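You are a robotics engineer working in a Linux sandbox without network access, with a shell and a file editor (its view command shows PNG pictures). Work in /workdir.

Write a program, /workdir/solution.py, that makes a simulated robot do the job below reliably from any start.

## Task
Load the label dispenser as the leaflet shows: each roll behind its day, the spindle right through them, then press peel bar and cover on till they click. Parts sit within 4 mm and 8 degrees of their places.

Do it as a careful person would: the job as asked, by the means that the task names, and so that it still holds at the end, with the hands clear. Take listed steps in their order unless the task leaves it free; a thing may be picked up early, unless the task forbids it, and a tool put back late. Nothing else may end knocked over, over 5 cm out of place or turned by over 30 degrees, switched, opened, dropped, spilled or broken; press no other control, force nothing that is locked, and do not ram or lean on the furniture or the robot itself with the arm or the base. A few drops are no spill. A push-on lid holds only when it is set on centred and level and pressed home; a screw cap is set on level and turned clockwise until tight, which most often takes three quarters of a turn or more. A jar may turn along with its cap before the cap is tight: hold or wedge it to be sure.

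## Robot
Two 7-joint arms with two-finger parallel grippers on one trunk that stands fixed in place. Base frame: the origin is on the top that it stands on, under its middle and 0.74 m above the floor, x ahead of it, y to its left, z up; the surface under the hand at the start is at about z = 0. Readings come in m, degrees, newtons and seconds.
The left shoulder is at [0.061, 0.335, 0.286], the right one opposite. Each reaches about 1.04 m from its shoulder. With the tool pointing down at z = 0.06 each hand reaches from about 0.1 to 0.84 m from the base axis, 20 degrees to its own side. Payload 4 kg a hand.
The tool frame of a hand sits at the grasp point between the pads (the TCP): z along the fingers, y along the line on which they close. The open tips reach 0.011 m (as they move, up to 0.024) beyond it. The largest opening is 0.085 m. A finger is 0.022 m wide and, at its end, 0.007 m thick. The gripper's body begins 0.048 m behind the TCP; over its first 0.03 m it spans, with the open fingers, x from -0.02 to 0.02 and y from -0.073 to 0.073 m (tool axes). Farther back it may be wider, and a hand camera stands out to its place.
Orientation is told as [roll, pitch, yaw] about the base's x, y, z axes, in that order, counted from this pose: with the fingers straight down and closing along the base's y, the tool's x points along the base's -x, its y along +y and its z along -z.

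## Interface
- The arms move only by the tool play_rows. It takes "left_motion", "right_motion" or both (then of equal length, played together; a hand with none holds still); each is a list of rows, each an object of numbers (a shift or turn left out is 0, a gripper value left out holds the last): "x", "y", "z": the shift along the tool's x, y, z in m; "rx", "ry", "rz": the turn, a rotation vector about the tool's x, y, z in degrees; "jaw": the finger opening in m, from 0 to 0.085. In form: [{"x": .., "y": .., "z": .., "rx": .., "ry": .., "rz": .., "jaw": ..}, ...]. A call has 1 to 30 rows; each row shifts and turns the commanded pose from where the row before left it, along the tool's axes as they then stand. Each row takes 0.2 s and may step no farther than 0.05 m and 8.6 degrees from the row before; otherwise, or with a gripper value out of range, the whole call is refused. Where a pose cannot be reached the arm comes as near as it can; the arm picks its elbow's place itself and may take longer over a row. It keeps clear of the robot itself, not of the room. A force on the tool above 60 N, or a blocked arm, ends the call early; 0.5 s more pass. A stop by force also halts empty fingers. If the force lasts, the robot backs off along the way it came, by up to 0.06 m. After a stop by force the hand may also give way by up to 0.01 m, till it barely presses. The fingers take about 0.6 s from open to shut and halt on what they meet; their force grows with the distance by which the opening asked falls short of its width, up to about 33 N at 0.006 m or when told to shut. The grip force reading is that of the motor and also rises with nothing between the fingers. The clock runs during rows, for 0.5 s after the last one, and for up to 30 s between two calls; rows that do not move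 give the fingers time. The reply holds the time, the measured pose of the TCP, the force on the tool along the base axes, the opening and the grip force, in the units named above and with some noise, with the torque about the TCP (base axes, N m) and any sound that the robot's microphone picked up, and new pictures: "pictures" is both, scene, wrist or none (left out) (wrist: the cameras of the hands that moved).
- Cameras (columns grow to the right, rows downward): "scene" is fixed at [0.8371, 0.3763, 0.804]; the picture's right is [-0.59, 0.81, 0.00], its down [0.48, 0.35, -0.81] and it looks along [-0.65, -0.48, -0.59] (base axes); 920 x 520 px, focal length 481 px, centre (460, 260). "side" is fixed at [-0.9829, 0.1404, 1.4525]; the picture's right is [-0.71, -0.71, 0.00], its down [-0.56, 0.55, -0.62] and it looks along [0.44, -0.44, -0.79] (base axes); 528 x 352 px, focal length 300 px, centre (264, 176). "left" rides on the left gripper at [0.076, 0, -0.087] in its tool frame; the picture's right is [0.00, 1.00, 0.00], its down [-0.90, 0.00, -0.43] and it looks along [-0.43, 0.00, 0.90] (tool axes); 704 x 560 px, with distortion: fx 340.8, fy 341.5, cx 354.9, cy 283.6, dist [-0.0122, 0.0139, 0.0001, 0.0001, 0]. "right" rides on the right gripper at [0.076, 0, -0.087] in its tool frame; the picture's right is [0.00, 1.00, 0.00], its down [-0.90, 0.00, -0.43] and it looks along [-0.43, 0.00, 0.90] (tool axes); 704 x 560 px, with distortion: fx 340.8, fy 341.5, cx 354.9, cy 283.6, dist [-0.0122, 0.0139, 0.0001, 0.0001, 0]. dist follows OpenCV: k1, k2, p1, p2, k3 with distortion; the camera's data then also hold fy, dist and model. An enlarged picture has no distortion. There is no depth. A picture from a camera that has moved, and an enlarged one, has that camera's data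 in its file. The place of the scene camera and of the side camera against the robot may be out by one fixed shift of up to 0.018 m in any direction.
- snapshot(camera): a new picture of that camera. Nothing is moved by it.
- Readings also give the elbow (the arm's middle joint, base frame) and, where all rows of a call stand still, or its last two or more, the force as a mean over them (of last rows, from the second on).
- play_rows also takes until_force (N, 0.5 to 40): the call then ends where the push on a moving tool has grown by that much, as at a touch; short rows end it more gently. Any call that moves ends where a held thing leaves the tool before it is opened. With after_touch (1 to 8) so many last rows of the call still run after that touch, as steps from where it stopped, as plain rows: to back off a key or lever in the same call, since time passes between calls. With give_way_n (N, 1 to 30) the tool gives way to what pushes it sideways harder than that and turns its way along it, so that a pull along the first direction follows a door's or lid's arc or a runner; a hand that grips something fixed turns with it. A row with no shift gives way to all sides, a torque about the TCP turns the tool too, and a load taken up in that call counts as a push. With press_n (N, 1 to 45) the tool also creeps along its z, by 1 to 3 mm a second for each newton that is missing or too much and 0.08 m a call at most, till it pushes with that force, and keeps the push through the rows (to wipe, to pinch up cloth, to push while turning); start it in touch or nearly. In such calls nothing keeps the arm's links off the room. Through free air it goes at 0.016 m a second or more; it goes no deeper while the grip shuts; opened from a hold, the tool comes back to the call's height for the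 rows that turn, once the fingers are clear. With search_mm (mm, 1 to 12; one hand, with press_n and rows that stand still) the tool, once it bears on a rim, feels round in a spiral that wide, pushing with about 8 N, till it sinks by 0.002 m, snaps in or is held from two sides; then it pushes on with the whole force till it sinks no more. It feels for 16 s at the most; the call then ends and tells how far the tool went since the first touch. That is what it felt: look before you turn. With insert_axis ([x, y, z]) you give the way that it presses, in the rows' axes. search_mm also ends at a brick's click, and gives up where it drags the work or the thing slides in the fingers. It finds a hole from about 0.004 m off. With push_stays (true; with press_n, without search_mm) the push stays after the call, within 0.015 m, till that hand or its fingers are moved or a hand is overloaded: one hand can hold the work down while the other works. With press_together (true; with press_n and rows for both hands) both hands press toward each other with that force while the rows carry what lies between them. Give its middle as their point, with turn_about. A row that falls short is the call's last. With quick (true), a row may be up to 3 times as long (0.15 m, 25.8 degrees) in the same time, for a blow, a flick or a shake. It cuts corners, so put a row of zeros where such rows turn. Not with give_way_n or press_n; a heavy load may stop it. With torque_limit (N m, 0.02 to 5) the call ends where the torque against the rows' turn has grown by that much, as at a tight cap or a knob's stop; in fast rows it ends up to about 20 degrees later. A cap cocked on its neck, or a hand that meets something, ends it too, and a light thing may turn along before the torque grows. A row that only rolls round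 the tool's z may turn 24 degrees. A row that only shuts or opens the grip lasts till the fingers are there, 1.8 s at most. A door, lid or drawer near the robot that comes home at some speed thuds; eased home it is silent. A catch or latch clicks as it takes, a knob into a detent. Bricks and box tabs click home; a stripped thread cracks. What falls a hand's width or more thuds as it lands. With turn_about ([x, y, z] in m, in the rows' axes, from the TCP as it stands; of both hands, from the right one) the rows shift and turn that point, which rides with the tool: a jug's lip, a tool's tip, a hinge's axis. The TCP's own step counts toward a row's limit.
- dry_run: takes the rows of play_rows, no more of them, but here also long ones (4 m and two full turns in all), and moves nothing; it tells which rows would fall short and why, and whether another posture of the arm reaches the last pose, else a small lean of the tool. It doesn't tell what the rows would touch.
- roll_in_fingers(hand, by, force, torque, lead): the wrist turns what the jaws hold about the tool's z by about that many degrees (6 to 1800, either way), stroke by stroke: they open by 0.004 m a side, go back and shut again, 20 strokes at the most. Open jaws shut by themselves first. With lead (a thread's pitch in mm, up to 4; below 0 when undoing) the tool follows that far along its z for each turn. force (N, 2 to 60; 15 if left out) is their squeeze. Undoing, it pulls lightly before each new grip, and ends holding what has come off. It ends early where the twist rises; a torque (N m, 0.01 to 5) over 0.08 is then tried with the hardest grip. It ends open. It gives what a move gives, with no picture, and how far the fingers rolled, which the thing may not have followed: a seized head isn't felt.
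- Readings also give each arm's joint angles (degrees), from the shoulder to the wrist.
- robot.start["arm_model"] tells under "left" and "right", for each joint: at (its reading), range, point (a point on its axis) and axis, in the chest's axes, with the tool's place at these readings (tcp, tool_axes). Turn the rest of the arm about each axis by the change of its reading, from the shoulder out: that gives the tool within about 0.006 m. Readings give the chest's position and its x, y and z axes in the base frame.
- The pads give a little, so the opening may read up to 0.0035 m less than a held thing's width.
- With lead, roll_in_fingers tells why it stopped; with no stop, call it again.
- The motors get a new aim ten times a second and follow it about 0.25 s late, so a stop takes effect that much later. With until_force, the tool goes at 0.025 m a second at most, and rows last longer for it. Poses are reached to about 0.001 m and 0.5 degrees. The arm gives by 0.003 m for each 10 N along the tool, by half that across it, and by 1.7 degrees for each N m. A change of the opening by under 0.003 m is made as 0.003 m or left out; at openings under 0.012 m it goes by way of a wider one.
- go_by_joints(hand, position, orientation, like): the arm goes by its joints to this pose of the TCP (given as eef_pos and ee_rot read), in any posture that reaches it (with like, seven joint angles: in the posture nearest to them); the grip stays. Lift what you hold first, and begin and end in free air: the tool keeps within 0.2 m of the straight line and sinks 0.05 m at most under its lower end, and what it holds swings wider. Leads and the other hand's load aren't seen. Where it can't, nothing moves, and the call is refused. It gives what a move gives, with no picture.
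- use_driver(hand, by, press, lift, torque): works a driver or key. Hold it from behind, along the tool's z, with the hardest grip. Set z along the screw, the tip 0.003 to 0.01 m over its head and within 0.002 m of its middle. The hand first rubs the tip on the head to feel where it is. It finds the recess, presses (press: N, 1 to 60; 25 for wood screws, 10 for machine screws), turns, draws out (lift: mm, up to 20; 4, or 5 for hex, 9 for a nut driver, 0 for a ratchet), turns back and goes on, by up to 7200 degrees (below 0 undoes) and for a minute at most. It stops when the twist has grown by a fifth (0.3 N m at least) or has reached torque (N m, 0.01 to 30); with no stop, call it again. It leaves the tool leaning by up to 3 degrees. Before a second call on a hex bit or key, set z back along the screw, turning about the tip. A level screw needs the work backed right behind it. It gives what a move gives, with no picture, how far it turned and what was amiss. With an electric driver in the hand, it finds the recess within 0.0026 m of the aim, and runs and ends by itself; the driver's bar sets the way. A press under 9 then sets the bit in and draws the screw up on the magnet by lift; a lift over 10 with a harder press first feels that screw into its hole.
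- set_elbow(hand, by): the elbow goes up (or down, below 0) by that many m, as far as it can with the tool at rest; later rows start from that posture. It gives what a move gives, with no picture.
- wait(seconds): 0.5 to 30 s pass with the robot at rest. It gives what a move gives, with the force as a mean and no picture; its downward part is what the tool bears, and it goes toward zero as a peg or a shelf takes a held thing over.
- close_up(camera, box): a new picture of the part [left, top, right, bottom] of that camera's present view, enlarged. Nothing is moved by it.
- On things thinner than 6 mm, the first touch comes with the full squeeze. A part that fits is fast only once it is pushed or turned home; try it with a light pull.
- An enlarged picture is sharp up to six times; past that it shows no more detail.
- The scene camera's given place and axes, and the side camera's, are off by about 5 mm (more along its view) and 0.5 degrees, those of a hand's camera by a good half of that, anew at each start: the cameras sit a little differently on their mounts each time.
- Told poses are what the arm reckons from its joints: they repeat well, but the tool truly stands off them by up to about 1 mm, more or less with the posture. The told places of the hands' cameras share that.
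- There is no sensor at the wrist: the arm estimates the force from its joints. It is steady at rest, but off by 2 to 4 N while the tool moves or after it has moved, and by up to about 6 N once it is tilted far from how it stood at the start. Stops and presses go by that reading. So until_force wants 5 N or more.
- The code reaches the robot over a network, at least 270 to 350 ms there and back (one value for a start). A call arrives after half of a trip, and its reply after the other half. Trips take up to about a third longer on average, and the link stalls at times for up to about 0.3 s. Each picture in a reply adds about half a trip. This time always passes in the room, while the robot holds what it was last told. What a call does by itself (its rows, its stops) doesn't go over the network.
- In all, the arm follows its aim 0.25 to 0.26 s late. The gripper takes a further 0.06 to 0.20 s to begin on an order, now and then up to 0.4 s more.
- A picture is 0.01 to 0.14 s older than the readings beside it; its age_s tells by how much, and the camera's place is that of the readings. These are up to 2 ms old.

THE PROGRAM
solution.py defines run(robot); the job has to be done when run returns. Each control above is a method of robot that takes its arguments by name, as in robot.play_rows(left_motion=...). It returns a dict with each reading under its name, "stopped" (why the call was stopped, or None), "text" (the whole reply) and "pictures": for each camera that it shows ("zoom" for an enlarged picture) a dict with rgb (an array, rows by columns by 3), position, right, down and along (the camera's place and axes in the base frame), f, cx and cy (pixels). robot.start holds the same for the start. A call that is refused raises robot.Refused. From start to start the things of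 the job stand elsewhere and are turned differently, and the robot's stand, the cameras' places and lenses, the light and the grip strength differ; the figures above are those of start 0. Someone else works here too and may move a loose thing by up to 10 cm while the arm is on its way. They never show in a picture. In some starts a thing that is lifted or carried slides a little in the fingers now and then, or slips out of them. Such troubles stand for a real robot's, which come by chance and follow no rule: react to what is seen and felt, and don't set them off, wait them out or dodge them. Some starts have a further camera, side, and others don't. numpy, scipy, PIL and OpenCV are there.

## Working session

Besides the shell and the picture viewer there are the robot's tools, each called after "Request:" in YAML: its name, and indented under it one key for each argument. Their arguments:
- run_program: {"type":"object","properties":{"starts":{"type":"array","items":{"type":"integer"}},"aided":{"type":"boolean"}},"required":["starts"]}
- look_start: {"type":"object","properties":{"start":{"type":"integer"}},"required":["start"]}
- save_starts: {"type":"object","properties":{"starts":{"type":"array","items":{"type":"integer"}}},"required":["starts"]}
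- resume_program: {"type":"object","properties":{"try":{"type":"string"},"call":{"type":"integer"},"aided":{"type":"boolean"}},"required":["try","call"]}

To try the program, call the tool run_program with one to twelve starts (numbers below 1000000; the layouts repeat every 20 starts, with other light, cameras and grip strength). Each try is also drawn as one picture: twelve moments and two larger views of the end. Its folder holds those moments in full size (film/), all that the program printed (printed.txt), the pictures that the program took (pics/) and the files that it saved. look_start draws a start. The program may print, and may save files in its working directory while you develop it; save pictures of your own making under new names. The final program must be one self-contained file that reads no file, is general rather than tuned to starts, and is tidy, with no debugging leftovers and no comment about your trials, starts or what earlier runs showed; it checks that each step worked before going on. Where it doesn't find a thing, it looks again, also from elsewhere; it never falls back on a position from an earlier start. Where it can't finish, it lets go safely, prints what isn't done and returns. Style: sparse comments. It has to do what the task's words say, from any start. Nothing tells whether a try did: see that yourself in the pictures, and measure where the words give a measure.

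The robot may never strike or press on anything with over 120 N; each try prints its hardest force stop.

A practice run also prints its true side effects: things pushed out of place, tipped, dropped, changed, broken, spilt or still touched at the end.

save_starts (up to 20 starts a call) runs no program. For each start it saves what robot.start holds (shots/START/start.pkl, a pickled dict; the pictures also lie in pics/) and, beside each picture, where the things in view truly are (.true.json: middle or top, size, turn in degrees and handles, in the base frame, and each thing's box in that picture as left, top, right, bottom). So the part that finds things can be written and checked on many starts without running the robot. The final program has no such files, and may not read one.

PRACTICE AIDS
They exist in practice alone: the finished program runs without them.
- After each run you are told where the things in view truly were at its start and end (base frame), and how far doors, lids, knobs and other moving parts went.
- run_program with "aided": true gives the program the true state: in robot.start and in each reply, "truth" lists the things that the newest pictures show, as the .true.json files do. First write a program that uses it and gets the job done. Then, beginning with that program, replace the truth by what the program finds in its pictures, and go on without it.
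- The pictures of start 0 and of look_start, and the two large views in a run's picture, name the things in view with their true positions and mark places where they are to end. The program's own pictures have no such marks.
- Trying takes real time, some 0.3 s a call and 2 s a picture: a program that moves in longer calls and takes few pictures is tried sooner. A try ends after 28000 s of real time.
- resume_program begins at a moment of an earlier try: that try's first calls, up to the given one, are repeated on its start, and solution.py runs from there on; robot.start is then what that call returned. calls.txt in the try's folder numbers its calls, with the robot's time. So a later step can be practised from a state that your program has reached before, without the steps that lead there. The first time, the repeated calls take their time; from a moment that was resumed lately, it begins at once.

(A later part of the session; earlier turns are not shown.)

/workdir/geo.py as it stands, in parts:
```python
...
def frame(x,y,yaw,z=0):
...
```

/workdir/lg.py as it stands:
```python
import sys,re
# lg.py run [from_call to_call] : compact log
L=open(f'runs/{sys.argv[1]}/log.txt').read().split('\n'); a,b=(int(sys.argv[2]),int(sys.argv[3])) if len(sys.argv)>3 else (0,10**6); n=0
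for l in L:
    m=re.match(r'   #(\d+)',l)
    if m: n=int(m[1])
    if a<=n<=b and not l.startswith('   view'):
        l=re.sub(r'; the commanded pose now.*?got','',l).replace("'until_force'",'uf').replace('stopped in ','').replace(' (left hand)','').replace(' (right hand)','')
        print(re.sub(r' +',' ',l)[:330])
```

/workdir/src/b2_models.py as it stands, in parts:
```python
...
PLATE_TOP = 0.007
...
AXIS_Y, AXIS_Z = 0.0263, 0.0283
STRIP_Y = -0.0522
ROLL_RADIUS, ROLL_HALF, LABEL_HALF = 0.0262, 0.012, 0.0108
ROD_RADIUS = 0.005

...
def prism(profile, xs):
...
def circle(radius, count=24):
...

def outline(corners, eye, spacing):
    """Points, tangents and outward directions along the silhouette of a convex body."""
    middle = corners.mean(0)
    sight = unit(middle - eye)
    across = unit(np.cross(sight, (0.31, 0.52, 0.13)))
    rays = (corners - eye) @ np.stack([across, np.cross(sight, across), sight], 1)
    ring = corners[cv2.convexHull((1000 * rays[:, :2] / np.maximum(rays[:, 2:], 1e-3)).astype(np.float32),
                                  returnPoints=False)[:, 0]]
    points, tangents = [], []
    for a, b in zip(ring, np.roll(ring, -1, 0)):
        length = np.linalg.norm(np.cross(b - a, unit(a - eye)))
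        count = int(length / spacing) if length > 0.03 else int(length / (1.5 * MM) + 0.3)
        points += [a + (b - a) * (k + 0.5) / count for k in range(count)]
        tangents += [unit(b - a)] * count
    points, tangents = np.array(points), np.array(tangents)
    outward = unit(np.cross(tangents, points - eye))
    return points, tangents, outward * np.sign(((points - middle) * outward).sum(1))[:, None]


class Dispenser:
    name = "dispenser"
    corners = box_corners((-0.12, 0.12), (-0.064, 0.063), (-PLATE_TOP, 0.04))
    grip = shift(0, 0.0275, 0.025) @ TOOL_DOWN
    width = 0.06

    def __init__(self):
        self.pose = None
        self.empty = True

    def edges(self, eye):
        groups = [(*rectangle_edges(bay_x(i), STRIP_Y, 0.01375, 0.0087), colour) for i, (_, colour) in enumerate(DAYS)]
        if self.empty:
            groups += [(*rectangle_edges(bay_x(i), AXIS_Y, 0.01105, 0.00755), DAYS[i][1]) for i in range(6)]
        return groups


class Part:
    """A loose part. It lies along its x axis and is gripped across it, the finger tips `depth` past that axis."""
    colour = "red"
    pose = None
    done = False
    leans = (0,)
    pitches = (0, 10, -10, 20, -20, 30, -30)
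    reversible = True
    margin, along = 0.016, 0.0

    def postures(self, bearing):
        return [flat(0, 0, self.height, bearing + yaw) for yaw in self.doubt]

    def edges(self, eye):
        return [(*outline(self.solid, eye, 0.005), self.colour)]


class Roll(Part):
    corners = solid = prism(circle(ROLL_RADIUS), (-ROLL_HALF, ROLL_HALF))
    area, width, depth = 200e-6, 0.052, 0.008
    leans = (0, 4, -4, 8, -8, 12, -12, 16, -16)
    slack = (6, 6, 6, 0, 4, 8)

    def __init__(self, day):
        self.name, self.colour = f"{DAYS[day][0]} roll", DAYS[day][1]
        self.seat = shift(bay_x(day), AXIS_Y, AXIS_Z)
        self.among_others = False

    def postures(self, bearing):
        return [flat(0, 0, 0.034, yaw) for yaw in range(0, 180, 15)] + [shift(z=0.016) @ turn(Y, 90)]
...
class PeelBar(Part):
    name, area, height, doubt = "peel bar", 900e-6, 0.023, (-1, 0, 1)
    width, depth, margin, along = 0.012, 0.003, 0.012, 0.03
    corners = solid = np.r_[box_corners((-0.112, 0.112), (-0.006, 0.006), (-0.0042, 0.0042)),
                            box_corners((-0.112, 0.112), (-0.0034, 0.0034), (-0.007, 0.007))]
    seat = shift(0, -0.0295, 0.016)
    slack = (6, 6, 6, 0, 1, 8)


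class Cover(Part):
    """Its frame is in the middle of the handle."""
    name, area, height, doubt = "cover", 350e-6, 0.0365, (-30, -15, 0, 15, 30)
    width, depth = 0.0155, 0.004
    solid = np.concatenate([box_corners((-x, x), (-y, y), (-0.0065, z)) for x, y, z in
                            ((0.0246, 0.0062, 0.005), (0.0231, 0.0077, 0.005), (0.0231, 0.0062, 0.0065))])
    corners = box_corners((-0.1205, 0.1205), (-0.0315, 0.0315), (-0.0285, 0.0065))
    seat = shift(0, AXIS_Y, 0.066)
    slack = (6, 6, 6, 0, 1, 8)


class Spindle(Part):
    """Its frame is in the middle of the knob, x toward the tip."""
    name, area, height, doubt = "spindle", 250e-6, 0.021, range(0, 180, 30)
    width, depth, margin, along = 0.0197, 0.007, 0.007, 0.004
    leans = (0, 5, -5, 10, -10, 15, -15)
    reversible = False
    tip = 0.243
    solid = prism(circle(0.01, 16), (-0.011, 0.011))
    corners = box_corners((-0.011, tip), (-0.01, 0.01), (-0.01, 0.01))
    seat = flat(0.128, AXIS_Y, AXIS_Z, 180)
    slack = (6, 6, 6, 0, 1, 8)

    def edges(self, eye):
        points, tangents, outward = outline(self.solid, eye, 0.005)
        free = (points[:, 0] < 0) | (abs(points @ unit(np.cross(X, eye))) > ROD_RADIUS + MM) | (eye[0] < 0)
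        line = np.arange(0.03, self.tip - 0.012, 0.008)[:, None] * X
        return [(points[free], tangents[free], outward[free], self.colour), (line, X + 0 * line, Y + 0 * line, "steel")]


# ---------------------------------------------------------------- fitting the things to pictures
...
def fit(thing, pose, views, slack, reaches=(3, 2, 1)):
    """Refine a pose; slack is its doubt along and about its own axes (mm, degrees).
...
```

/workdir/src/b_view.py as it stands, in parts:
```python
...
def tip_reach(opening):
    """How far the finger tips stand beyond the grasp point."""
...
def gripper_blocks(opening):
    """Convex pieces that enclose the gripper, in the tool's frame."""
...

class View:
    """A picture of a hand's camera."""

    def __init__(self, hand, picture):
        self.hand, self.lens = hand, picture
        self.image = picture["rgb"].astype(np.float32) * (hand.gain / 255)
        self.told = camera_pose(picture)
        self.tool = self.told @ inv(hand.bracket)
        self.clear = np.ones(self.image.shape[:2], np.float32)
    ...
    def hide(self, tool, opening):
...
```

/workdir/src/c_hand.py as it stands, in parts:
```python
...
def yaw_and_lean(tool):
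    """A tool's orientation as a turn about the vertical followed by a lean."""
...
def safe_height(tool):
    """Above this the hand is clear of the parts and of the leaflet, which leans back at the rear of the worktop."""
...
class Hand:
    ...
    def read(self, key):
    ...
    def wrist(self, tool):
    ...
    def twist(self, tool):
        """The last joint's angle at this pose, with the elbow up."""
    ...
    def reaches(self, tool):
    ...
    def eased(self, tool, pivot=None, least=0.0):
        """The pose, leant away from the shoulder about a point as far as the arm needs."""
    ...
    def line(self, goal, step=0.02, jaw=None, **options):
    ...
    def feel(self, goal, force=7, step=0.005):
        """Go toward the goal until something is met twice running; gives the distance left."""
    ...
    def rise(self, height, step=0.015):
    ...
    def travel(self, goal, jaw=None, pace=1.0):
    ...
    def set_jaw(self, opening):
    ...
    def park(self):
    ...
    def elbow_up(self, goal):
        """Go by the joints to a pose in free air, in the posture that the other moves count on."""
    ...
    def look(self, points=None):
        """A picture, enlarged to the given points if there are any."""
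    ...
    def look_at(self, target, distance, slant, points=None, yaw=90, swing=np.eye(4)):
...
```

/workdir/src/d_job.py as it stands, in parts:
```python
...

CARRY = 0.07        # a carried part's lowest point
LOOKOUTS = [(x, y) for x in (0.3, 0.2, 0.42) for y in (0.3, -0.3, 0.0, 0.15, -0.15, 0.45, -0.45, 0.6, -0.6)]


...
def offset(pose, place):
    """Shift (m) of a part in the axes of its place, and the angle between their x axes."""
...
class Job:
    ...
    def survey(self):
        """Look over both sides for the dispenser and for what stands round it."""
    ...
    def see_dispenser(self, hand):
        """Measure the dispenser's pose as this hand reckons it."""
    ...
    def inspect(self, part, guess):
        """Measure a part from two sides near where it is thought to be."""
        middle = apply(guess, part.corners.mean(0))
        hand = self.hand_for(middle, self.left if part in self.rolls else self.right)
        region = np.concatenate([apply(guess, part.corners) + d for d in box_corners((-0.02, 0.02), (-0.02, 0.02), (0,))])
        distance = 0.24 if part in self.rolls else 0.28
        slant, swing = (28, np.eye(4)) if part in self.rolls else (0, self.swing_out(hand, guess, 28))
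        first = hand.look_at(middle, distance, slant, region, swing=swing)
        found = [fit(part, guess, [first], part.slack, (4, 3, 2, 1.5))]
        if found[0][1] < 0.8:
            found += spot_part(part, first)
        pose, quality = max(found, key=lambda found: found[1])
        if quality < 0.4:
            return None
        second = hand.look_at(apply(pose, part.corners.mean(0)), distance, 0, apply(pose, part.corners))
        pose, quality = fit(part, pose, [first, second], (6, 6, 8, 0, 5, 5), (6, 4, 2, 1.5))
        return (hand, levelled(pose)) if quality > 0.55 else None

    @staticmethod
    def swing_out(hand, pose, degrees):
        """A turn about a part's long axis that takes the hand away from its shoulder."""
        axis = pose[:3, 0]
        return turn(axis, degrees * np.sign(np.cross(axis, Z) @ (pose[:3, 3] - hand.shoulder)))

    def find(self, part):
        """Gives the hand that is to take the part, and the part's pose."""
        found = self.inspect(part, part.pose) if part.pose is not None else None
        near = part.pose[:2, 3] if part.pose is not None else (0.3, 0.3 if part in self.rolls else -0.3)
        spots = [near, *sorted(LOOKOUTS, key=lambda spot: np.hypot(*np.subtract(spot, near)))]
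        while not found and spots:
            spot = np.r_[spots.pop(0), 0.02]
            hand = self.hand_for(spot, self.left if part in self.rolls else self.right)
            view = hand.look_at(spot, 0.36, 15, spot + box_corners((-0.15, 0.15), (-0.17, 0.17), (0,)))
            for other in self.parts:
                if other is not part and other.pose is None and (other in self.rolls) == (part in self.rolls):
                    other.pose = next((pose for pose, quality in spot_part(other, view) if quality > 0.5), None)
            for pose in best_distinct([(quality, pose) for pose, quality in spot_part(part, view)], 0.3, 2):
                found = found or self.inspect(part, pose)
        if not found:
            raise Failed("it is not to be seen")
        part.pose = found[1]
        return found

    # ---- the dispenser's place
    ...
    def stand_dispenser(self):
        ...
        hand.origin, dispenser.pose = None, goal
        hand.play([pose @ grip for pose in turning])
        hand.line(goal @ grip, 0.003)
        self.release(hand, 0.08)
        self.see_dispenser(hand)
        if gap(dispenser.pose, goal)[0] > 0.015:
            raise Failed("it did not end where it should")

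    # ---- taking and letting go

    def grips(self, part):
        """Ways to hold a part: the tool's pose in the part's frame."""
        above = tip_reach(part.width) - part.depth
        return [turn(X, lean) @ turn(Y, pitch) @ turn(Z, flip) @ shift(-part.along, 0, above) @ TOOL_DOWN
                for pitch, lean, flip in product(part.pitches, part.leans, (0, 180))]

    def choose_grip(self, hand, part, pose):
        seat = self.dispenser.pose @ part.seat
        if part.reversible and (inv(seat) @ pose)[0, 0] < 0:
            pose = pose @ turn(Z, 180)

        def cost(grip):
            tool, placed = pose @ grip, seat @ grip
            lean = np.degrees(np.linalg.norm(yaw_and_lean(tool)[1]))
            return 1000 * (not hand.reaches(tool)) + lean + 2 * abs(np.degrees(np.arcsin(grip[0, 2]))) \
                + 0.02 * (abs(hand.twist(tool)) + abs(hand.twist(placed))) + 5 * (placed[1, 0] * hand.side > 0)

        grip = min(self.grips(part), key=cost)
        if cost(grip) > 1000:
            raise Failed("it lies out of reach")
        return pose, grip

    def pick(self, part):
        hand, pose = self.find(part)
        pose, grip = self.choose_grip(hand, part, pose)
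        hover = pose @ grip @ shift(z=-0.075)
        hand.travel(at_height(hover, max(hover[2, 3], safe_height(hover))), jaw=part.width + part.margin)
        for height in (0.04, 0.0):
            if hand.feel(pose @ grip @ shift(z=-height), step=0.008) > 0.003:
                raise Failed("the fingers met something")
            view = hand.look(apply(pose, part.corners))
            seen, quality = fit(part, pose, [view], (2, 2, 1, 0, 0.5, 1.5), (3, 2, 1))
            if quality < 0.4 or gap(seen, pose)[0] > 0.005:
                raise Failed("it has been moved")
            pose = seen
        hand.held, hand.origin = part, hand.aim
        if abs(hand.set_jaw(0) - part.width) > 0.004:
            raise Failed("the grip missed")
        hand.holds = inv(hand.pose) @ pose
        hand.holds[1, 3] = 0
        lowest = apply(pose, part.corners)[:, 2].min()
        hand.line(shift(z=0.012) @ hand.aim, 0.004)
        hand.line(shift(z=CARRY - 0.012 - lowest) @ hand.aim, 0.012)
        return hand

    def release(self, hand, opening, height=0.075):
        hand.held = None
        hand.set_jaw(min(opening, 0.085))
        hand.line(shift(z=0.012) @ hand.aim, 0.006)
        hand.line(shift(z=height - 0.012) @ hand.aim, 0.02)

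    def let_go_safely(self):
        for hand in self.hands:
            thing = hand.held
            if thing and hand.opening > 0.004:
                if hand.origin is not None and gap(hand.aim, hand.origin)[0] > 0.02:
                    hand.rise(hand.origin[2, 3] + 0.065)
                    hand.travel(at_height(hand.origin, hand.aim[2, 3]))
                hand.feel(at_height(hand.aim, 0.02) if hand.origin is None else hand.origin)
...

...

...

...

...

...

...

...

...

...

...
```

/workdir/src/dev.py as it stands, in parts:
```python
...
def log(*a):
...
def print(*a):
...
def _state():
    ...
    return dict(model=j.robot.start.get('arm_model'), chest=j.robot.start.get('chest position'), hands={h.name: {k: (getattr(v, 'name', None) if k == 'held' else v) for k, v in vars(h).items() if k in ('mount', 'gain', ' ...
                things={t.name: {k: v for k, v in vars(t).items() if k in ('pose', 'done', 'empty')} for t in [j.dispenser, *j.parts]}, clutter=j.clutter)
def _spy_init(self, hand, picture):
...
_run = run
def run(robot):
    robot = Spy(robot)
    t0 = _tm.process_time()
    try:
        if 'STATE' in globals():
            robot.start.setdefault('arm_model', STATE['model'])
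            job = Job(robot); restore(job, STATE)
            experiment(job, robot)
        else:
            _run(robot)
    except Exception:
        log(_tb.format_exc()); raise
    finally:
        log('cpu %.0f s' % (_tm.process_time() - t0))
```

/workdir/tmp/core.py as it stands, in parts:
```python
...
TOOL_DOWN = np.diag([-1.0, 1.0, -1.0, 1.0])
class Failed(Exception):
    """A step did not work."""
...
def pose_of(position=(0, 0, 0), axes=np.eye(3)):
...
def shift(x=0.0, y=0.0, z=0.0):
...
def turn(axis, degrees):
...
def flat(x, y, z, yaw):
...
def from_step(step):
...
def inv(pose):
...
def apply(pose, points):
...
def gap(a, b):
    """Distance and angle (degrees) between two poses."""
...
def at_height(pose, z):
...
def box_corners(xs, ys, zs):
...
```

View /workdir/tmp/a.png

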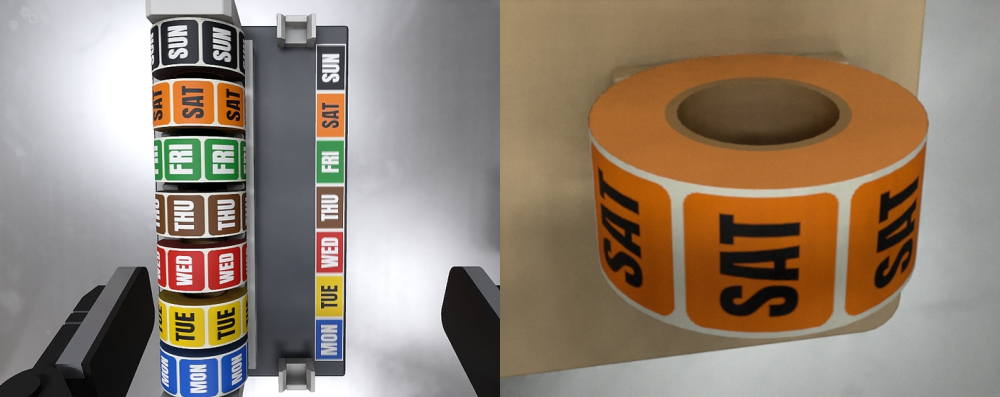

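```bash
cd /workdir && cp src/d_job.py tmp/d_job_old.py && python3 - <<'E'
p='src/b2_models.py'; s=open(p).read()
s=s.replace('''    width = 0.06

    def __init__(self):
        self.pose = None
        self.empty = True
''','''    width = 0.06
    blocks = [box_corners((-0.117, 0.117), (-0.063, 0.063), (-PLATE_TOP, 0)),
              box_corners((-0.117, 0.117), (-0.002, 0.056), (0, 0.014)),
              *(box_corners((s * 0.106, s * WALL_X), (0, 0.053), (0, 0.056)) for s in (-1, 1))]

    def __init__(self):
        self.pose = None
        self.empty = True

    def distance(self, points):
        return min(box_distance(block, points) for block in self.blocks)
''')
s=s.replace("STRIP_Y = -0.0522\n","STRIP_Y = -0.0522\nWALL_X = 0.117\n")
s=s.replace("seat = flat(0.128, AXIS_Y","seat = flat(WALL_X + 0.011, AXIS_Y")
s=s.replace('''def outline(corners''','''def box_distance(corners, points):
    return np.maximum(corners.min(0) - points, points - corners.max(0)).max(1).min()


def outline(corners''')
s=s.replace('''    pitches = (0, 10, -10, 20, -20, 30, -30)
    reversible = True
    margin, along = 0.016, 0.0
''','''    pitches = (0, 10, -10)
    flips = (0, 180)
    reversible = True
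    margin, along = 0.016, 0.0
    in_dispenser = False

    def distance(self, points):
        return box_distance(self.corners, points)
''')
s=s.replace('''    leans = (0, 4, -4, 8, -8, 12, -12, 16, -16)
''','''    leans = range(-32, 33, 4)
    pitches = (0, 10, -10, 20, -20)
''')
s=s.replace('''        self.among_others = False

''','''
    def distance(self, points):
        return np.maximum(abs(points[:, 0]) - ROLL_HALF, np.hypot(*points[:, 1:].T) - ROLL_RADIUS).min()

''')
s=s.replace("among_others","in_dispenser")
s=s.replace("ROLL_RADIUS, ROLL_HALF, LABEL_HALF = 0.0262, 0.012, 0.0108","ROLL_RADIUS, ROLL_HALF, LABEL_HALF = 0.026, 0.012, 0.0107")
s=s.replace('''0.0197, 0.007, 0.007, 0.004
    leans = (0, 5, -5, 10, -10, 15, -15)
''','''0.0197, 0.007, 0.007, -0.004
    leans = range(-24, 25, 4)
    flips = (180,)
''')
s=s.replace('''        line = np.arange(0.03, self.tip - 0.012, 0.008)[:, None] * X
        return [(points[free], tangents[free], outward[free], self.colour), (line, X + 0 * line, Y + 0 * line, "steel")]
''','''        line = np.arange(0.03, self.tip - 0.012, 0.008)[:, None] * X
        knob, rod = (points[free], tangents[free], outward[free], self.colour), (line, X + 0 * line, Y + 0 * line, "steel")
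        return [knob] if self.in_dispenser else [knob, rod]
''')
s=s.replace('''    corners = box_corners((-0.1205, 0.1205), (-0.0315, 0.0315), (-0.0285, 0.0065))
    seat = shift(0, AXIS_Y, 0.066)
    slack = (6, 6, 6, 0, 1, 8)
''','''    corners = box_corners((-0.1205, 0.1205), (-0.0315, 0.0315), (-0.0275, -0.0065))
    seat = shift(0, AXIS_Y, 0.0685)
    slack = (6, 6, 6, 0, 1, 8)
''')
s=s.replace('''box_corners((-0.112, 0.112), (-0.006, 0.006), (-0.0042, 0.0042)),
                            box_corners((-0.112, 0.112), (-0.0034, 0.0034), (-0.007, 0.007))]''','''box_corners((-0.112, 0.112), (-0.006, 0.006), (-0.0045, 0.0045)),
                            box_corners((-0.112, 0.112), (-0.0032, 0.0032), (-0.007, 0.007))]''')
open(p,'w').write(s)

p='src/b_view.py'; s=open(p).read()
s=s.replace('''class View:''','''def hand_points(opening):
    """Points all over the gripper, its camera and the wrist."""
    blocks = [*gripper_blocks(opening), box_corners((0.05, 0.1), (-0.025, 0.025), (-0.075, -0.115)),
              prism(circle(0.047, 8), (-0.1, -0.33))[:, ::-1]]
    return np.concatenate([np.linspace(a, b, 5) for block in blocks for a, b in combinations(block, 2)])


class View:''')
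open(p,'w').write(s)

p='src/d_job.py'; s=open(p).read()
old=s[s.index("    # ---- taking and letting go"):]
new='''    # ---- taking and letting go

    def room(self, part, tool):
        """How far the hand, opened for a part, is from the other things."""
        points = apply(tool, hand_points(part.width + part.margin / 2))
        return min(thing.distance(apply(inv(thing.pose), points)) for thing in [self.dispenser, *self.parts]
                   if thing is not part and thing.pose is not None)

    def ways_to_hold(self, part, pose):
        """Pairs of the part's pose, turned about its axis if it is round, and the tool's pose in that frame."""
        above = tip_reach(part.width) - part.depth
        if abs(pose[2, 0]) > 0.6:
            return [(pose @ turn(Z, end) @ turn(X, lean),
                     shift(0.003 * np.sign(pitch)) @ turn(Y, pitch) @ turn(Z, flip) @ shift(z=above + 0.004) @ TOOL_DOWN)
                    for end, lean, pitch, flip in product((0, 180), range(0, 360, 15), (38, -38), part.flips)]
        if part.reversible and (inv(self.seat(part)) @ pose)[0, 0] < 0:
            pose = pose @ turn(Z, 180)
        return [(pose @ turn(X, lean), turn(Y, pitch) @ turn(Z, flip) @ shift(-part.along, 0, above) @ TOOL_DOWN)
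                for lean, pitch, flip in product(part.leans, part.pitches, part.flips)]

    def choose_grip(self, hand, part, pose):
        floor = apply(pose, part.corners)[:, 2].min()
        points = hand_points(part.width)

        def cost(way):
            tool, placed = way[0] @ way[1], self.seat(part) @ way[1]
            if not hand.reaches(tool) or apply(tool, points)[:, 2].min() < floor:
                return np.inf
            leans = [np.degrees(np.linalg.norm(yaw_and_lean(end)[1])) for end in (tool, placed)]
            tight = sum(max(0.001 - self.room(part, end), 0) for end in (tool, tool @ shift(z=-0.03), placed))
            return leans[0] + 2 * leans[1] + 5000 * tight + 5 * (placed[1, 0] * hand.side > 0) \\
                + 0.02 * (abs(hand.twist(tool)) + abs(hand.twist(placed))) + 200 * (abs(hand.twist(placed)) > 160)

        way = min(self.ways_to_hold(part, pose), key=cost)
        if cost(way) == np.inf:
            raise Failed("it lies out of reach")
        return way

    def grasp(self, hand, part):
        pose, grip = self.choose_grip(hand, part, part.pose)
        hover = pose @ grip @ shift(z=-0.075)
        hand.travel(hand.eased(at_height(hover, max(hover[2, 3], safe_height(hover)))), jaw=part.width + part.margin)
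        if hand.aim[2, 3] > hover[2, 3] + 0.01:
            hand.feel(hover, step=0.008)
        for height in (0.04, 0.0):
            if hand.feel(pose @ grip @ shift(z=-height), step=0.008) > 0.003:
                raise Failed("the fingers met something")
            view = hand.look(apply(pose, part.corners))
            seen, quality = fit(part, pose, [view], (2, 2, 1, 0, 0.1, 1), (3, 2, 1))
            if quality < 0.4 or gap(seen, pose)[0] > 0.005:
                raise Failed("it has been moved")
            pose = seen
        hand.held, hand.origin = part, hand.aim
        if abs(hand.set_jaw(0) - part.width) > 0.004:
            raise Failed("the grip missed")
        hand.holds = inv(hand.pose) @ pose
        hand.holds[1, 3] = 0

    def lift(self, hand, part, height=CARRY):
        lowest = apply(hand.aim @ hand.holds, part.corners)[:, 2].min()
        hand.line(shift(z=0.012) @ hand.aim, 0.004)
        hand.line(hand.eased(shift(z=max(height - 0.012 - lowest, 0.01)) @ hand.aim, least=-6), 0.012)

    def pick(self, part):
        hand = self.find(part)
        self.grasp(hand, part)
        self.lift(hand, part)
        return hand

    def release(self, hand, opening):
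        hand.held = None
        hand.set_jaw(min(opening, 0.085))
        hand.line(shift(z=0.012) @ hand.aim, 0.006)
        hand.line(shift(z=0.063) @ hand.aim, 0.02)

    def let_go_safely(self):
        for hand in self.hands:
            thing = hand.held
            if thing and hand.set_jaw(0) > 0.004:
                if hand.origin is not None and gap(hand.aim, hand.origin)[0] > 0.02:
                    hand.rise(max(hand.origin[2, 3] + 0.065, 0.115))
                    hand.travel(at_height(hand.origin, hand.aim[2, 3]), pace=0.7)
                hand.feel(at_height(hand.aim, 0.02) if hand.origin is None else hand.origin)
                self.release(hand, thing.width + 0.01)
            elif thing and thing is not self.dispenser:
                thing.pose = at_height(hand.aim @ hand.holds, thing.pose[2, 3])
            hand.held = None
            hand.rise(0.14)

    # ---- setting parts in

    def seat(self, part):
        return self.dispenser.pose @ part.seat

    def sits(self, part, views):
        seat = self.seat(part)
        part.in_dispenser = True
        pose, quality = fit(part, seat, views, (3, 3, 1, 0, 1, 2), (4, 3, 2, 1))
        (along, across, above), angle = offset(pose, seat)
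        return quality > 0.35 and np.hypot(along, across) < 0.0035 and abs(above) < 0.005 and angle < 6

    @staticmethod
    def holding_at(hand, pose, run=0.0):
        """The tool's pose that holds the part at a pose, a round one leant as the arm needs for a run along it."""
        def ease(tool):
            return min(hand.ease(shift(*(s * pose[:3, 0])) @ tool) for s in np.linspace(0, run, 6))

        tools = [pose @ turn(X, lean) @ inv(hand.holds) for lean in sorted(range(-14, 15, 2), key=abs)]
        if not isinstance(hand.held, (Roll, Spindle)):
            return tools[0]
        return next((tool for tool in tools if ease(tool) > -1), max(tools, key=ease))

    def check_hold(self, hand, part):
        """Measure how the part sits in the fingers."""
        view = hand.look()
        held, quality = fit(part, view.tool @ hand.holds, [view], (4, 1, 3, 0, 4, 1), (5, 3, 2, 1))
        if quality < 0.45:
            raise Failed("it has shifted in the fingers")
        hand.holds = inv(view.tool) @ held
        return view

    def check_dispenser(self, views):
        pose, quality = fit(self.dispenser, self.dispenser.pose, views, (1.5, 1.5, 0.3, 0, 0, 0.1), (4, 2, 1))
        if quality < 0.25:
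            raise Failed("the dispenser has been moved")
        self.dispenser.pose = pose

    def bring_over(self, hand, part, height):
        """Hold a part above its seat and look at both; gives the tool's pose that seats it."""
        goal = self.holding_at(hand, self.seat(part))
        hand.rise(goal[2, 3] + height)
        hand.travel(at_height(goal, hand.aim[2, 3]), pace=0.8)
        if hand.aim[2, 3] > goal[2, 3] + height + 0.005 and hand.feel(shift(z=height) @ goal, step=0.008) > 0.003:
            raise Failed("something is in the way")
        self.check_dispenser([self.check_hold(hand, part)])
        return self.holding_at(hand, self.seat(part))

    def load_roll(self, roll):
        hand = self.pick(roll)
        goal = self.bring_over(hand, roll, 0.063)
        hand.line(shift(z=0.055) @ goal, 0.004)
        if hand.feel(shift(z=-0.001) @ goal, 6, 0.005) > 0.007:
            raise Failed("it does not go down into its bay")
        roll.pose = self.seat(roll)
        self.dispenser.empty = False
        self.release(hand, roll.width + 0.01)
        if not self.sits(roll, [self.see_dispenser(hand)]):
            raise Failed("it does not sit in its bay")

    def line_up(self, hand):
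        """Bring the held spindle into line with its holes, as seen from two sides by the other hand."""
        spindle, dispenser, other = self.spindle, self.dispenser, self.hands[hand is self.left]
        for _ in range(3):
            self.check_hold(hand, spindle)
            held = hand.pose @ hand.holds
            region = np.r_[apply(held, spindle.corners), apply(dispenser.pose, box_corners((-0.03, 0.11), (-0.065, 0), (0,)))]
            views = [other.look_at(apply(held, (0.19, 0, 0)), 0.27, -8, region, swing=turn(Y, degrees)) for degrees in (35, 0)]
            for view in views:
                view.hide(hand.pose, hand.opening)
            held, quality = fit(spindle, held, views, (0.05, 0.05, 0.05, 0, 6, 0.7), (25, 12, 6, 3, 2))
            if quality < 0.3:
                raise Failed("it has shifted in the fingers")
            self.check_dispenser(views)
            hand.holds = inv(hand.pose) @ held
            wanted = self.seat(spindle) @ shift(-RUN_UP)
            hand.line(self.holding_at(hand, wanted, RUN_UP), 0.003)
            if abs(apply(inv(wanted) @ held, spindle.tip * X)[1:]).max() < 0.008:
                return other.park()
        raise Failed("it does not stay in line")

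    def thread(self, hand):
        """Slide the held spindle home; where it snags, draw back and try with the tip a little aside."""
        def to_go():
            return -(inv(seat) @ hand.aim @ hand.holds)[0, 3]

        def tool(back, aside=(0, 0)):
            return seat @ shift(-back) @ turn(Z, aside[0]) @ turn(Y, -aside[1]) @ lean @ inv(hand.holds)

        seat = self.seat(self.spindle)
        lean = pose_of(axes=(inv(seat) @ self.holding_at(hand, seat @ shift(-to_go()), to_go()) @ hand.holds)[:3, :3])
        for aside in product((0, 0.8, -0.8), (0, 0.8, -0.8, 1.6)):
            hand.line(tool(to_go(), aside), 0.003)
            while to_go() > 0.0005 and hand.feel(tool(max(to_go() - 0.06, -0.001), aside), 7) < 0.001:
                pass
            if to_go() < 0.003:
                return
            hand.line(tool(min(to_go() + 0.012, RUN_UP), aside), 0.004)
        hand.line(tool(RUN_UP), 0.008)
        raise Failed("it does not go through")

    def knob_gap(self, hand):
        """How far the spindle's knob stands off the Sunday wall."""
        spindle = self.spindle
        view = hand.look_at(apply(self.seat(spindle), (-0.005, 0, 0)), 0.22, 0)
        self.check_dispenser([view])
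        spindle.in_dispenser = True
        spindle.pose, quality = fit(spindle, self.seat(spindle), [view], (8, 2, 0.5, 0, 0.3, 0.3), (9, 5, 3, 1.5))
        if quality < 0.4:
            raise Failed("its knob is not at the wall")
        return -offset(spindle.pose, self.seat(spindle))[0][0]

    def poke(self, hand, start, end, force):
        """Come down with shut fingers and push along a line."""
        hand.travel(hand.eased(at_height(start, max(start[2, 3] + 0.03, 0.125))), jaw=0)
        if hand.feel(start, step=0.008) < 0.003:
            hand.line(end, 0.0015, until_force=force)
        heard = "heard" in hand.reply["text"]
        hand.line(start, 0.004)
        hand.rise(0.13)
        return heard

    def insert_spindle(self):
        spindle = self.spindle
        hand = self.find(spindle)
        self.grasp(hand, spindle)
        if not spindle.in_dispenser:
            start = self.holding_at(hand, self.seat(spindle) @ shift(-RUN_UP), RUN_UP)
            self.lift(hand, spindle, CARRY if gap(hand.aim, start)[1] < 45 else 0.28)
            hand.travel(at_height(start, hand.aim[2, 3]), pace=0.7)
            if hand.feel(start) > 0.003:
                raise Failed("something is in the way")
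            self.line_up(hand)
        self.thread(hand)
        self.check_dispenser([hand.look()])
        spindle.pose = self.seat(spindle)
        self.release(hand, spindle.width + 0.008)
        for _ in range(3):
            out = self.knob_gap(hand)
            if out < 0.0015:
                return
            home = self.seat(spindle) @ shift(-0.022, 0, tip_reach(0) - 0.005) @ turn(Z, 180) @ TOOL_DOWN
            home, axis = hand.eased(home, spindle.pose[:3, 3]), self.seat(spindle)[:3, 0]
            self.poke(hand, shift(*(-(out + 0.008) * axis)) @ home, shift(*(0.002 * axis)) @ home, 6)
        raise Failed("it does not go right home")

    def press_on(self, part):
        hand = self.pick(part)
        goal = self.bring_over(hand, part, 0.03)
        hand.line(shift(z=0.022) @ goal, 0.004)
        if hand.feel(goal, 8, 0.004) > 0.008:
            raise Failed("it does not go down on its place")
        for force in (30, 40):
            hand.line(shift(z=-0.022) @ goal, 0.0015, until_force=force)
            fast = "heard" in hand.reply["text"] or not hand.line(shift(z=0.006) @ hand.aim, 0.001, until_force=6)
            if fast:
                break
        part.pose = self.seat(part)
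        self.release(hand, part.width + 0.008)
        top = part.pose @ shift(z=0.007 + tip_reach(0)) @ turn(Z, 90 - 90 * np.sign((inv(part.pose) @ goal @ TOOL_DOWN)[0, 0])) @ TOOL_DOWN
        if not (fast or self.poke(hand, shift(z=0.008) @ top, shift(z=-0.02) @ top, 40)):
            raise Failed("it does not click")
        if not self.sits(part, [self.see_dispenser(hand)]):
            raise Failed("it does not sit in its place")

    # ---- the whole

    def attempt(self, what, step, *arguments):
        for again in range(5):
            try:
                if again:
                    self.let_go_safely()
                    self.regain()
                return step(*arguments)
            except (Failed, self.robot.Refused) as trouble:
                print(f"{what}: {trouble}")
        raise Failed(what)

    def regain(self):
        """After a mishap, make sure of where the dispenser stands."""
        if self.spindle.in_dispenser:
            self.see_dispenser(self.right)
        elif len(self.calibrated) == 2:
            self.stand_dispenser()

    def prepare(self):
        for hand in self.hands:
            hand.line(at_height(hand.aim, max(hand.aim[2, 3], 0.32)), 0.03)
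            hand.elbow_up(hand.home)
        self.survey()

    def check_rolls(self):
        view = self.see_dispenser(self.left)
        for roll in self.rolls:
            roll.done = roll.done and self.sits(roll, [view])

    def work(self):
        self.attempt("first look", self.prepare)
        for hand in (self.right, self.left):
            self.attempt("camera check", self.calibrate, hand)
        self.attempt("dispenser", self.stand_dispenser)
        for _ in range(3):
            for roll in self.rolls:
                if not roll.done:
                    self.attempt(roll.name, self.load_roll, roll)
                    roll.done = True
            self.attempt("rolls", self.check_rolls)
            if all(roll.done for roll in self.rolls):
                break
        else:
            raise Failed("rolls")
        self.attempt("dispenser", self.stand_dispenser)
        self.attempt("spindle", self.insert_spindle)
        self.spindle.done = True
        for part in (self.bar, self.cover):
            self.attempt(part.name, self.press_on, part)
            part.done = True
'''
s=s.replace(old,new)
s=s.replace("CARRY = 0.07        # a carried part's lowest point\n","CARRY = 0.07        # a carried part's lowest point\nRUN_UP = 0.255      # the spindle's way from before the Sunday wall to its place\n")
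s=s.replace('''        """Gives the hand that is to take the part, and the part's pose."""''','''        """Measure the part's pose; gives the hand that is to take it."""''')
s=s.replace('''        part.pose = found[1]
        return found
''','''        hand, part.pose = found
        return hand
''')
s=s.replace('''        first = hand.look_at(middle, distance, slant, region, swing=swing)
''','''        first = hand.look_at(middle, distance, slant, region, swing=swing)
        part.in_dispenser = self.inside(part, guess)
''')
s=s.replace('''        second = hand.look_at(apply(pose, part.corners.mean(0)), distance, 0, apply(pose, part.corners))
''','''        second = hand.look_at(apply(pose, part.corners.mean(0)), distance, 0, apply(pose, part.corners))
        part.in_dispenser = self.inside(part, pose)
''')
s=s.replace('''    @staticmethod
    def swing_out''','''    def inside(self, part, pose):
        """Whether a part at this pose reaches into the dispenser's trough."""
        points = apply(inv(self.dispenser.pose) @ pose, np.linspace(*np.sort(part.corners[:, 0])[[0, -1]], 9)[:, None] * X)
        return box_distance(box_corners((-WALL_X, WALL_X), (0.012, 0.04), (0.015, 0.045)), points) < 0

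    @staticmethod
    def swing_out''')
open(p,'w').write(s)

p='src/e_run.py'; s=open(p).read()
s='''

def run(robot):
    job = Job(robot)
    try:
        job.work()
    except Failed:
        print("Not done:", ", ".join(part.name for part in job.parts if not part.done))
    for step in (job.let_go_safely, job.left.park, job.right.park):
        try:
            step()
        except (Failed, robot.Refused) as trouble:
            print(f"clearing the hands: {trouble}")
'''
open(p,'w').write(s)
E
sed -i "s/if k in ('pose', 'done', 'empty')/if k in ('pose', 'done', 'empty', 'in_dispenser')/" src/dev.py
cat > x.py <<'E'
def experiment(job, robot):
    L, R = job.hands
    job.rolls[6].done = True
    L.mount = from_step(np.array([-5.28,1.55,3.28,-0.01,0.14,0.02])/[1e3,1e3,1e3,57.3,57.3,57.3])
    R.mount = from_step(np.array([1.67,-1.74,-1.76,0.32,-0.06,0.])/[1e3,1e3,1e3,57.3,57.3,57.3])
    job.check_rolls()
    log([r.done for r in job.rolls], list(L.reply))
    job.insert_spindle()
    log(robot.truth.get('roll spindle'))
    job.press_on(job.bar)
    job.press_on(job.cover)
    R.park()
E
python3 mk.py 013_start0 58 x.py
```

```text
state at call 196
```

Request:
resume_program:
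  try: "013_start0"
  call: 196
  aided: true

```text
start 0: the program crashed; ended at 519 s after 96 calls; force stops 0; side effects: none; picture: runs/017_start0/film.png
truly, at the start (base frame, m): label dispenser middle [0.28, -0.039, 0.032], turned 151.0 degrees; monday label roll middle [0.244, 0.243, 0.034], turned 7.0 degrees; tuesday label roll middle [0.339, 0.17, 0.034], turned 7.0 degrees; wednesday label roll middle [0.319, 0.336, 0.034], turned 7.0 degrees; thursday label roll middle [0.25, 0.187, 0.034], turned 7.0 degrees; friday label roll middle [0.326, 0.281, 0.034], turned 7.0 degrees; saturday label roll middle [0.237, 0.298, 0.034], turned 7.0 degrees; sunday label roll middle [0.332, 0.225, 0.034], turned 7.0 degrees; roll spindle middle [0.312, -0.321, 0.021], turned 179.0 degrees; peel bar middle [0.347, -0.32, 0.023], turned -91.0 degrees; dispenser cover middle [0.414, -0.321, 0.025], turned -91.0 degrees; parts rest middle [0.372, -0.32, 0.01], turned -91.0 degrees; label dispenser leaflet middle [0.581, -0.036, 0.133], turned -87.0 degrees; roll board middle [0.286, 0.248, 0.007], turned -83.0 degrees
truly, at the end (base frame, m): label dispenser middle [0.256, -0.03, 0.032], turned -90.0 degrees; monday label roll middle [0.282, 0.061, 0.035], turned 0.0 degrees; tuesday label roll middle [0.282, 0.031, 0.035], turned -180.0 degrees; wednesday label roll middle [0.282, -0.001, 0.035], turned -180.0 degrees; thursday label roll middle [0.283, -0.031, 0.035], turned -180.0 degrees; friday label roll middle [0.283, -0.06, 0.035], turned -180.0 degrees; saturday label roll middle [0.283, -0.09, 0.036], turned 0.0 degrees; sunday label roll middle [0.283, -0.12, 0.035], turned -180.0 degrees; roll spindle middle [0.283,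 -0.044, 0.034], turned -180.0 degrees; peel bar middle [0.227, -0.03, 0.023], turned -90.0 degrees; dispenser cover middle [0.414, -0.321, 0.025], turned -91.0 degrees; parts rest middle [0.372, -0.32, 0.01], turned -91.0 degrees; roll board middle [0.289, 0.248, 0.007], turned -83.0 degrees; label dispenser leaflet middle [0.581, -0.036, 0.133], turned -87.0 degrees
Traceback (most recent call last):
  File "solution.py", line 1417, in run
    experiment(job, robot)
    ~~~~~~~~~~^^^^^^^^^^^^
  File "solution.py", line 1437, in experiment
    job.press_on(job.cover)
    ~~~~~~~~~~~~^^^^^^^^^^^
  File "solution.py", line 1261, in press_on
    hand = self.pick(part)
  File "solution.py", line 1089, in pick
    hand = self.find(part)
  File "solution.py", line 962, in find
    found = self.inspect(part, part.pose) if part.pose is not None else None
            ~~~~~~~~~~~~^^^^^^^^^^^^^^^^^
  File "solution.py", line 936, in inspect
    first = hand.look_at(middle, distance, slant, region, swing=swing)
  File "solution.py", line 839, in look_at
    self.travel(pose, jaw=None if self.held else 0.085)
    ~~~~~~~~~~~^^^^^^^^^^^^^^^^^^^^^^^^^^^^^^^^^^^^^^^^
  File "solution.py", line 790, in travel
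    self.play(self.route(goal, pace), jaw)
    ~~~~~~~~~^^^^^^^^^^^^^^^^^^^^^^^^^^^^^
  File "solution.py", line 742, in play
    raise Failed(f"the {self.name} arm did not get there")
<run_path>.Failed: the right arm did not get there
```

```bash
cd /workdir && cat > lq.py <<'E'
import sys,re,subprocess
# lq.py run [from to]: log without plain moves
out=subprocess.run(['python3','lg.py',*sys.argv[1:]],capture_output=True,text=True).stdout.split('\n')
for l in out:
    if l.startswith(' #') and not re.search('TOUCH|heard|stop|left the|reach|REFUSED',l): continue
    print(re.sub(r' j-?\d+( -?\d+){6}','',l).replace(' tilt',' t').replace(' yaw',' y').replace('moved ','')[:200])
E
python3 lq.py 017_start0
```

```text
fit dispenser in see_dispenser v[1]: [257.7 -30.3 7.2] y -89.85 t 0.00 q=0.69 [ 0.1 1. 0.2 0. 0. -0.1]
fit Monday roll in sits v[1]: [283.3 58.2 36.3] y -89.58 t -0.80 q=0.75 [ 1.6 -0.5 0.8 0. 0.8 0.3]
fit Tuesday roll in sits v[1]: [283.3 29.9 35.7] y -89.52 t -1.18 q=0.82 [-0.1 -0.6 0.2 0. 1.2 0.3]
fit Wednesday roll in sits v[1]: [284.1 -1.3 35.9] y -89.98 t -1.07 q=0.72 [ 1.1 0.2 0.3 0. 1.1 -0.1]
fit Thursday roll in sits v[1]: [281.3 -31.3 36.6] y -89.23 t -0.17 q=0.80 [ 1.1 -2.7 1.1 0. 0.2 0.6]
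fit Friday roll in sits v[1]: [281.3 -60.6 36.4] y -90.03 t -0.10 q=0.70 [ 0.4 -2.8 0.8 0. 0.1 -0.2]
fit Saturday roll in sits v[1]: [285. -89.8 36.7] y -89.29 t 0.23 q=0.72 [-0.4 0.8 1.1 0. -0.2 0.6]
fit Sunday roll in sits v[1]: [ 282.2 -120.1 35.9] y -91.10 t 0.48 q=0.72 [-0.1 -2. 0.3 -0. -0.5 -1.3]
[np.True_, np.True_, np.True_, np.True_, np.True_, np.True_, np.True_] ['stopped', 'text', 't', 'left_eef_pos', 'left_ee_rot', 'left_contact_force', 'left_torque', 'left_gripper_width', 'left_finger_f
fit spindle in inspect v[3]: [ 309.1 -437.8 15.9] y 88.91 t 0.68 q=0.93 [-0.5 1. -1.5 -0. -0.4 -0.2]
fit spindle in inspect v[3, 4]: [ 310.6 -436.4 18.5] y 88.93 t 0.66 q=0.93 [ 1.5 -1.5 2.6 0. 0. 0. ]
fit spindle in grasp v[5]: [ 310.9 -435.2 18.7] y 88.64 t 0.67 q=0.83 [ 1.1 -0.2 0.1 0. -0. -0.3]
fit spindle in grasp v[6]: [ 310.8 -435.7 18.1] y 88.62 t 0.68 q=0.88 [-0.5 0.1 -0.6 0. -0. -0. ]
fit spindle in check_hold v[7]: [ 285.3 -414.3 35.3] y 87.75 t 2.19 q=0.63 [-0.7 -0.8 -0.4 0. -2.4 -2.1]
fit spindle in line_up v[8, 9]: [ 285.2 -414.5 35.2] y 90.08 t -0.24 q=0.70 [-0. 0. 0. -0. 2.6 2.2]
fit dispenser in check_dispenser v[8, 9]: [257.9 -30.3 7.4] y -89.85 t 0.00 q=0.79 [ 0. 0.1 0.1 0. 0. -0. ]
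 #33 t=422 r [ 284.5 -194.8 52.9] [-4.1, 0.3, -89.8] {uf: 7} F[0.1, 0.7, -5.5] w19.3 row 11: TOUCH
 #34 t=423 r [ 284.7 -194. 52.8] [-4.1, 0.4, -89.8] {uf: 7} F[0.5, -0.4, -5.5] w19.3 row 2: TOUCH
 #37 t=427 r [ 285.4 -194. 52.9] [-4.0, 0.8, -89.7] {uf: 7} F[1.2, -2.1, -4.7] w19.3 row 5: TOUCH
 #38 t=428 r [ 284.9 -193.7 52.9] [-4.1, 0.8, -89.6] {uf: 7} F[-1.2, -1.3, -4.3] w19.3 row 2: TOUCH
 #41 t=433 r [ 285. -192.5 53.2] [-4.2, -0.3, -89.8] {uf: 7} F[0.5, 1.5, -6.8] w19.3 row 5: TOUCH
 #42 t=435 r [ 284.7 -170.1 52.3] [-4.1, -0.7, -89.9] {uf: 7} F[-1.4, 1.9, -9.5] w19.3 row 7: TOUCH
 #45 t=439 r [ 286.3 -171.8 53.4] [-4.1, 1.5, -89.5] {uf: 7} F[1.6, -0.4, -9.5] w19.3 row 5: TOUCH
 #46 t=441 r [ 285.1 -171.6 53.6] [-4.1, 1.6, -89.7] {uf: 7} F[1.9, 1.1, -9.7] w19.3 row 3: TOUCH
 #49 t=445 r [ 285.7 -171.5 53.6] [-4.1, 0.4, -89.3] {uf: 7} F[-0.5, 0.8, -10.4] w19.3 row 5: TOUCH
 #50 t=446 r [ 285.6 -171.2 53.3] [-4.1, 0.2, -89.2] {uf: 7} F[-0.4, 2.1, -8.0] w19.3 row 2: TOUCH
 #53 t=451 r [ 285. -169.3 53.7] [-4.0, 0.8, -89.0] {uf: 7} F[-1.3, 0.9, -8.9] w19.3 row 5: TOUCH
 #54 t=452 r [ 285.4 -169.2 53.2] [-4.2, 1.0, -89.0] {uf: 7} F[1.3, 0.0, -8.6] w19.3 row 2: TOUCH
 #57 t=456 r [ 284.4 -171.5 58.1] [-4.1, -0.8, -88.8] {uf: 7} F[-1.3, 0.5, -10.0] w19.3 row 5: TOUCH
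 #58 t=458 r [ 285.9 -168.3 56.7] [-3.9, -0.8, -89.0] {uf: 7} F[0.3, 1.7, -10.8] w19.3 row 3: TOUCH
 #61 t=462 r [ 284.1 -171.7 53.6] [-4.3, 1.7, -88.6] {uf: 7} F[-1.0, 2.0, -5.9] w19.3 row 4: TOUCH
 #62 t=463 r [ 284.6 -171.9 53.7] [-4.3, 1.7, -88.7] {uf: 7} F[0.4, -1.1, -6.6] w19.3 row 2: TOUCH
fit dispenser in check_dispenser v[10]: [257.3 -28.7 7.3] y -89.89 t 0.00 q=0.98 [-1.6 -0.5 -0. 0. 0. -0. ]
fit dispenser in check_dispenser v[11]: [257. -29.5 6.8] y -89.92 t 0.00 q=0.78 [ 0.8 -0.4 -0.5 0. 0. -0. ]
fit spindle in knob_gap v[11]: [ 283.6 -158.7 34.9] y 90.07 t 0.01 q=0.88 [-1.3 -0.2 -0.2 -0. -0. -0. ]
{'name': 'roll spindle', 'centre': [0.283, -0.044, 0.034], 'size': [0.02, 0.02, 0.254], 'yaw': -180.0, 'tilt': 90, 'foot_top_z': [0.021, 0.047]}
fit peel bar in inspect v[12]: [ 347. -318.1 20.5] y -90.26 t 1.16 q=1.00 [-1.3 0.8 2.8 0. 0.4 0.4]
fit peel bar in inspect v[12, 13]: [ 347. -319. 20.5] y -90.89 t -0.00 q=1.00 [ 0.9 0. -0. -0. 1.2 -0.6]
fit peel bar in grasp v[14]: [ 346.8 -318.6 21.1] y -90.92 t 0.06 q=1.00 [-0.5 -0.3 0.6 -0. -0.1 -0. ]
fit peel bar in grasp v[15]: [ 346.7 -318.4 20.9] y -90.91 t 0.06 q=0.98 [-0.1 -0.1 -0.2 0. -0. 0. ]
fit peel bar in check_hold v[16]: [226.6 -30.1 51.9] y -90.16 t 0.07 q=0.87 [ 0.7 0.7 0.4 -0. 0.1 -0.1]
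fit dispenser in check_dispenser v[16]: [256.3 -29. 7. ] y -90.00 t 0.00 q=0.65 [-0.4 -0.7 0.2 0. 0. -0.1]
 #89 t=506 r [226.5 0.8 41. ] [0.1, -0.1, -90.1] {uf: 30} F[-1.0, 0.1, 0.0] w12.1 heard: snap | row 10: TOUCH
fit dispenser in see_dispenser v[17]: [256.2 -29.3 7.2] y -89.82 t 0.00 q=0.67 [ 0.3 -0.1 0.2 0. 0. 0.2]
fit peel bar in sits v[17]: [226.2 -29.1 20.6] y -89.84 t 0.49 q=0.94 [-0.3 -0.5 -2.6 -0. -0.5 -0. ]
 #96 t=519 r [ 554.5 -343.6 302. ] [-29.3, 22.5, -101.9] F[0.6, 0.1, 0.1] w85.1 right hand out of reach, approached as far as the arm can: row 19 (row 19: joint 6 at its end (1 is at the shoulder); sh
Traceback (most recent call last):
 File "solution.py", line 1417, in run
 experiment(job, robot)
 ~~~~~~~~~~^^^^^^^^^^^^
 File "solution.py", line 1437, in experiment
 job.press_on(job.cover)
 ~~~~~~~~~~~~^^^^^^^^^^^
 File "solution.py", line 1261, in press_on
 hand = self.pick(part)
 File "solution.py", line 1089, in pick
 hand = self.find(part)
 File "solution.py", line 962, in find
 found = self.inspect(part, part.pose) if part.pose is not None else None
 ~~~~~~~~~~~~^^^^^^^^^^^^^^^^^
 File "solution.py", line 936, in inspect
 first = hand.look_at(middle, distance, slant, region, swing=swing)
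 File "solution.py", line 839, in look_at
 self.travel(pose, jaw=None if self.held else 0.085)
 ~~~~~~~~~~~^^^^^^^^^^^^^^^^^^^^^^^^^^^^^^^^^^^^^^^^
 File "solution.py", line 790, in travel
 self.play(self.route(goal, pace), jaw)
 ~~~~~~~~~^^^^^^^^^^^^^^^^^^^^^^^^^^^^^
 File "solution.py", line 742, in play
 raise Failed(f"the {self.name} arm did not get there")
<run_path>.Failed: the right arm did not get there

cpu 4 s
```

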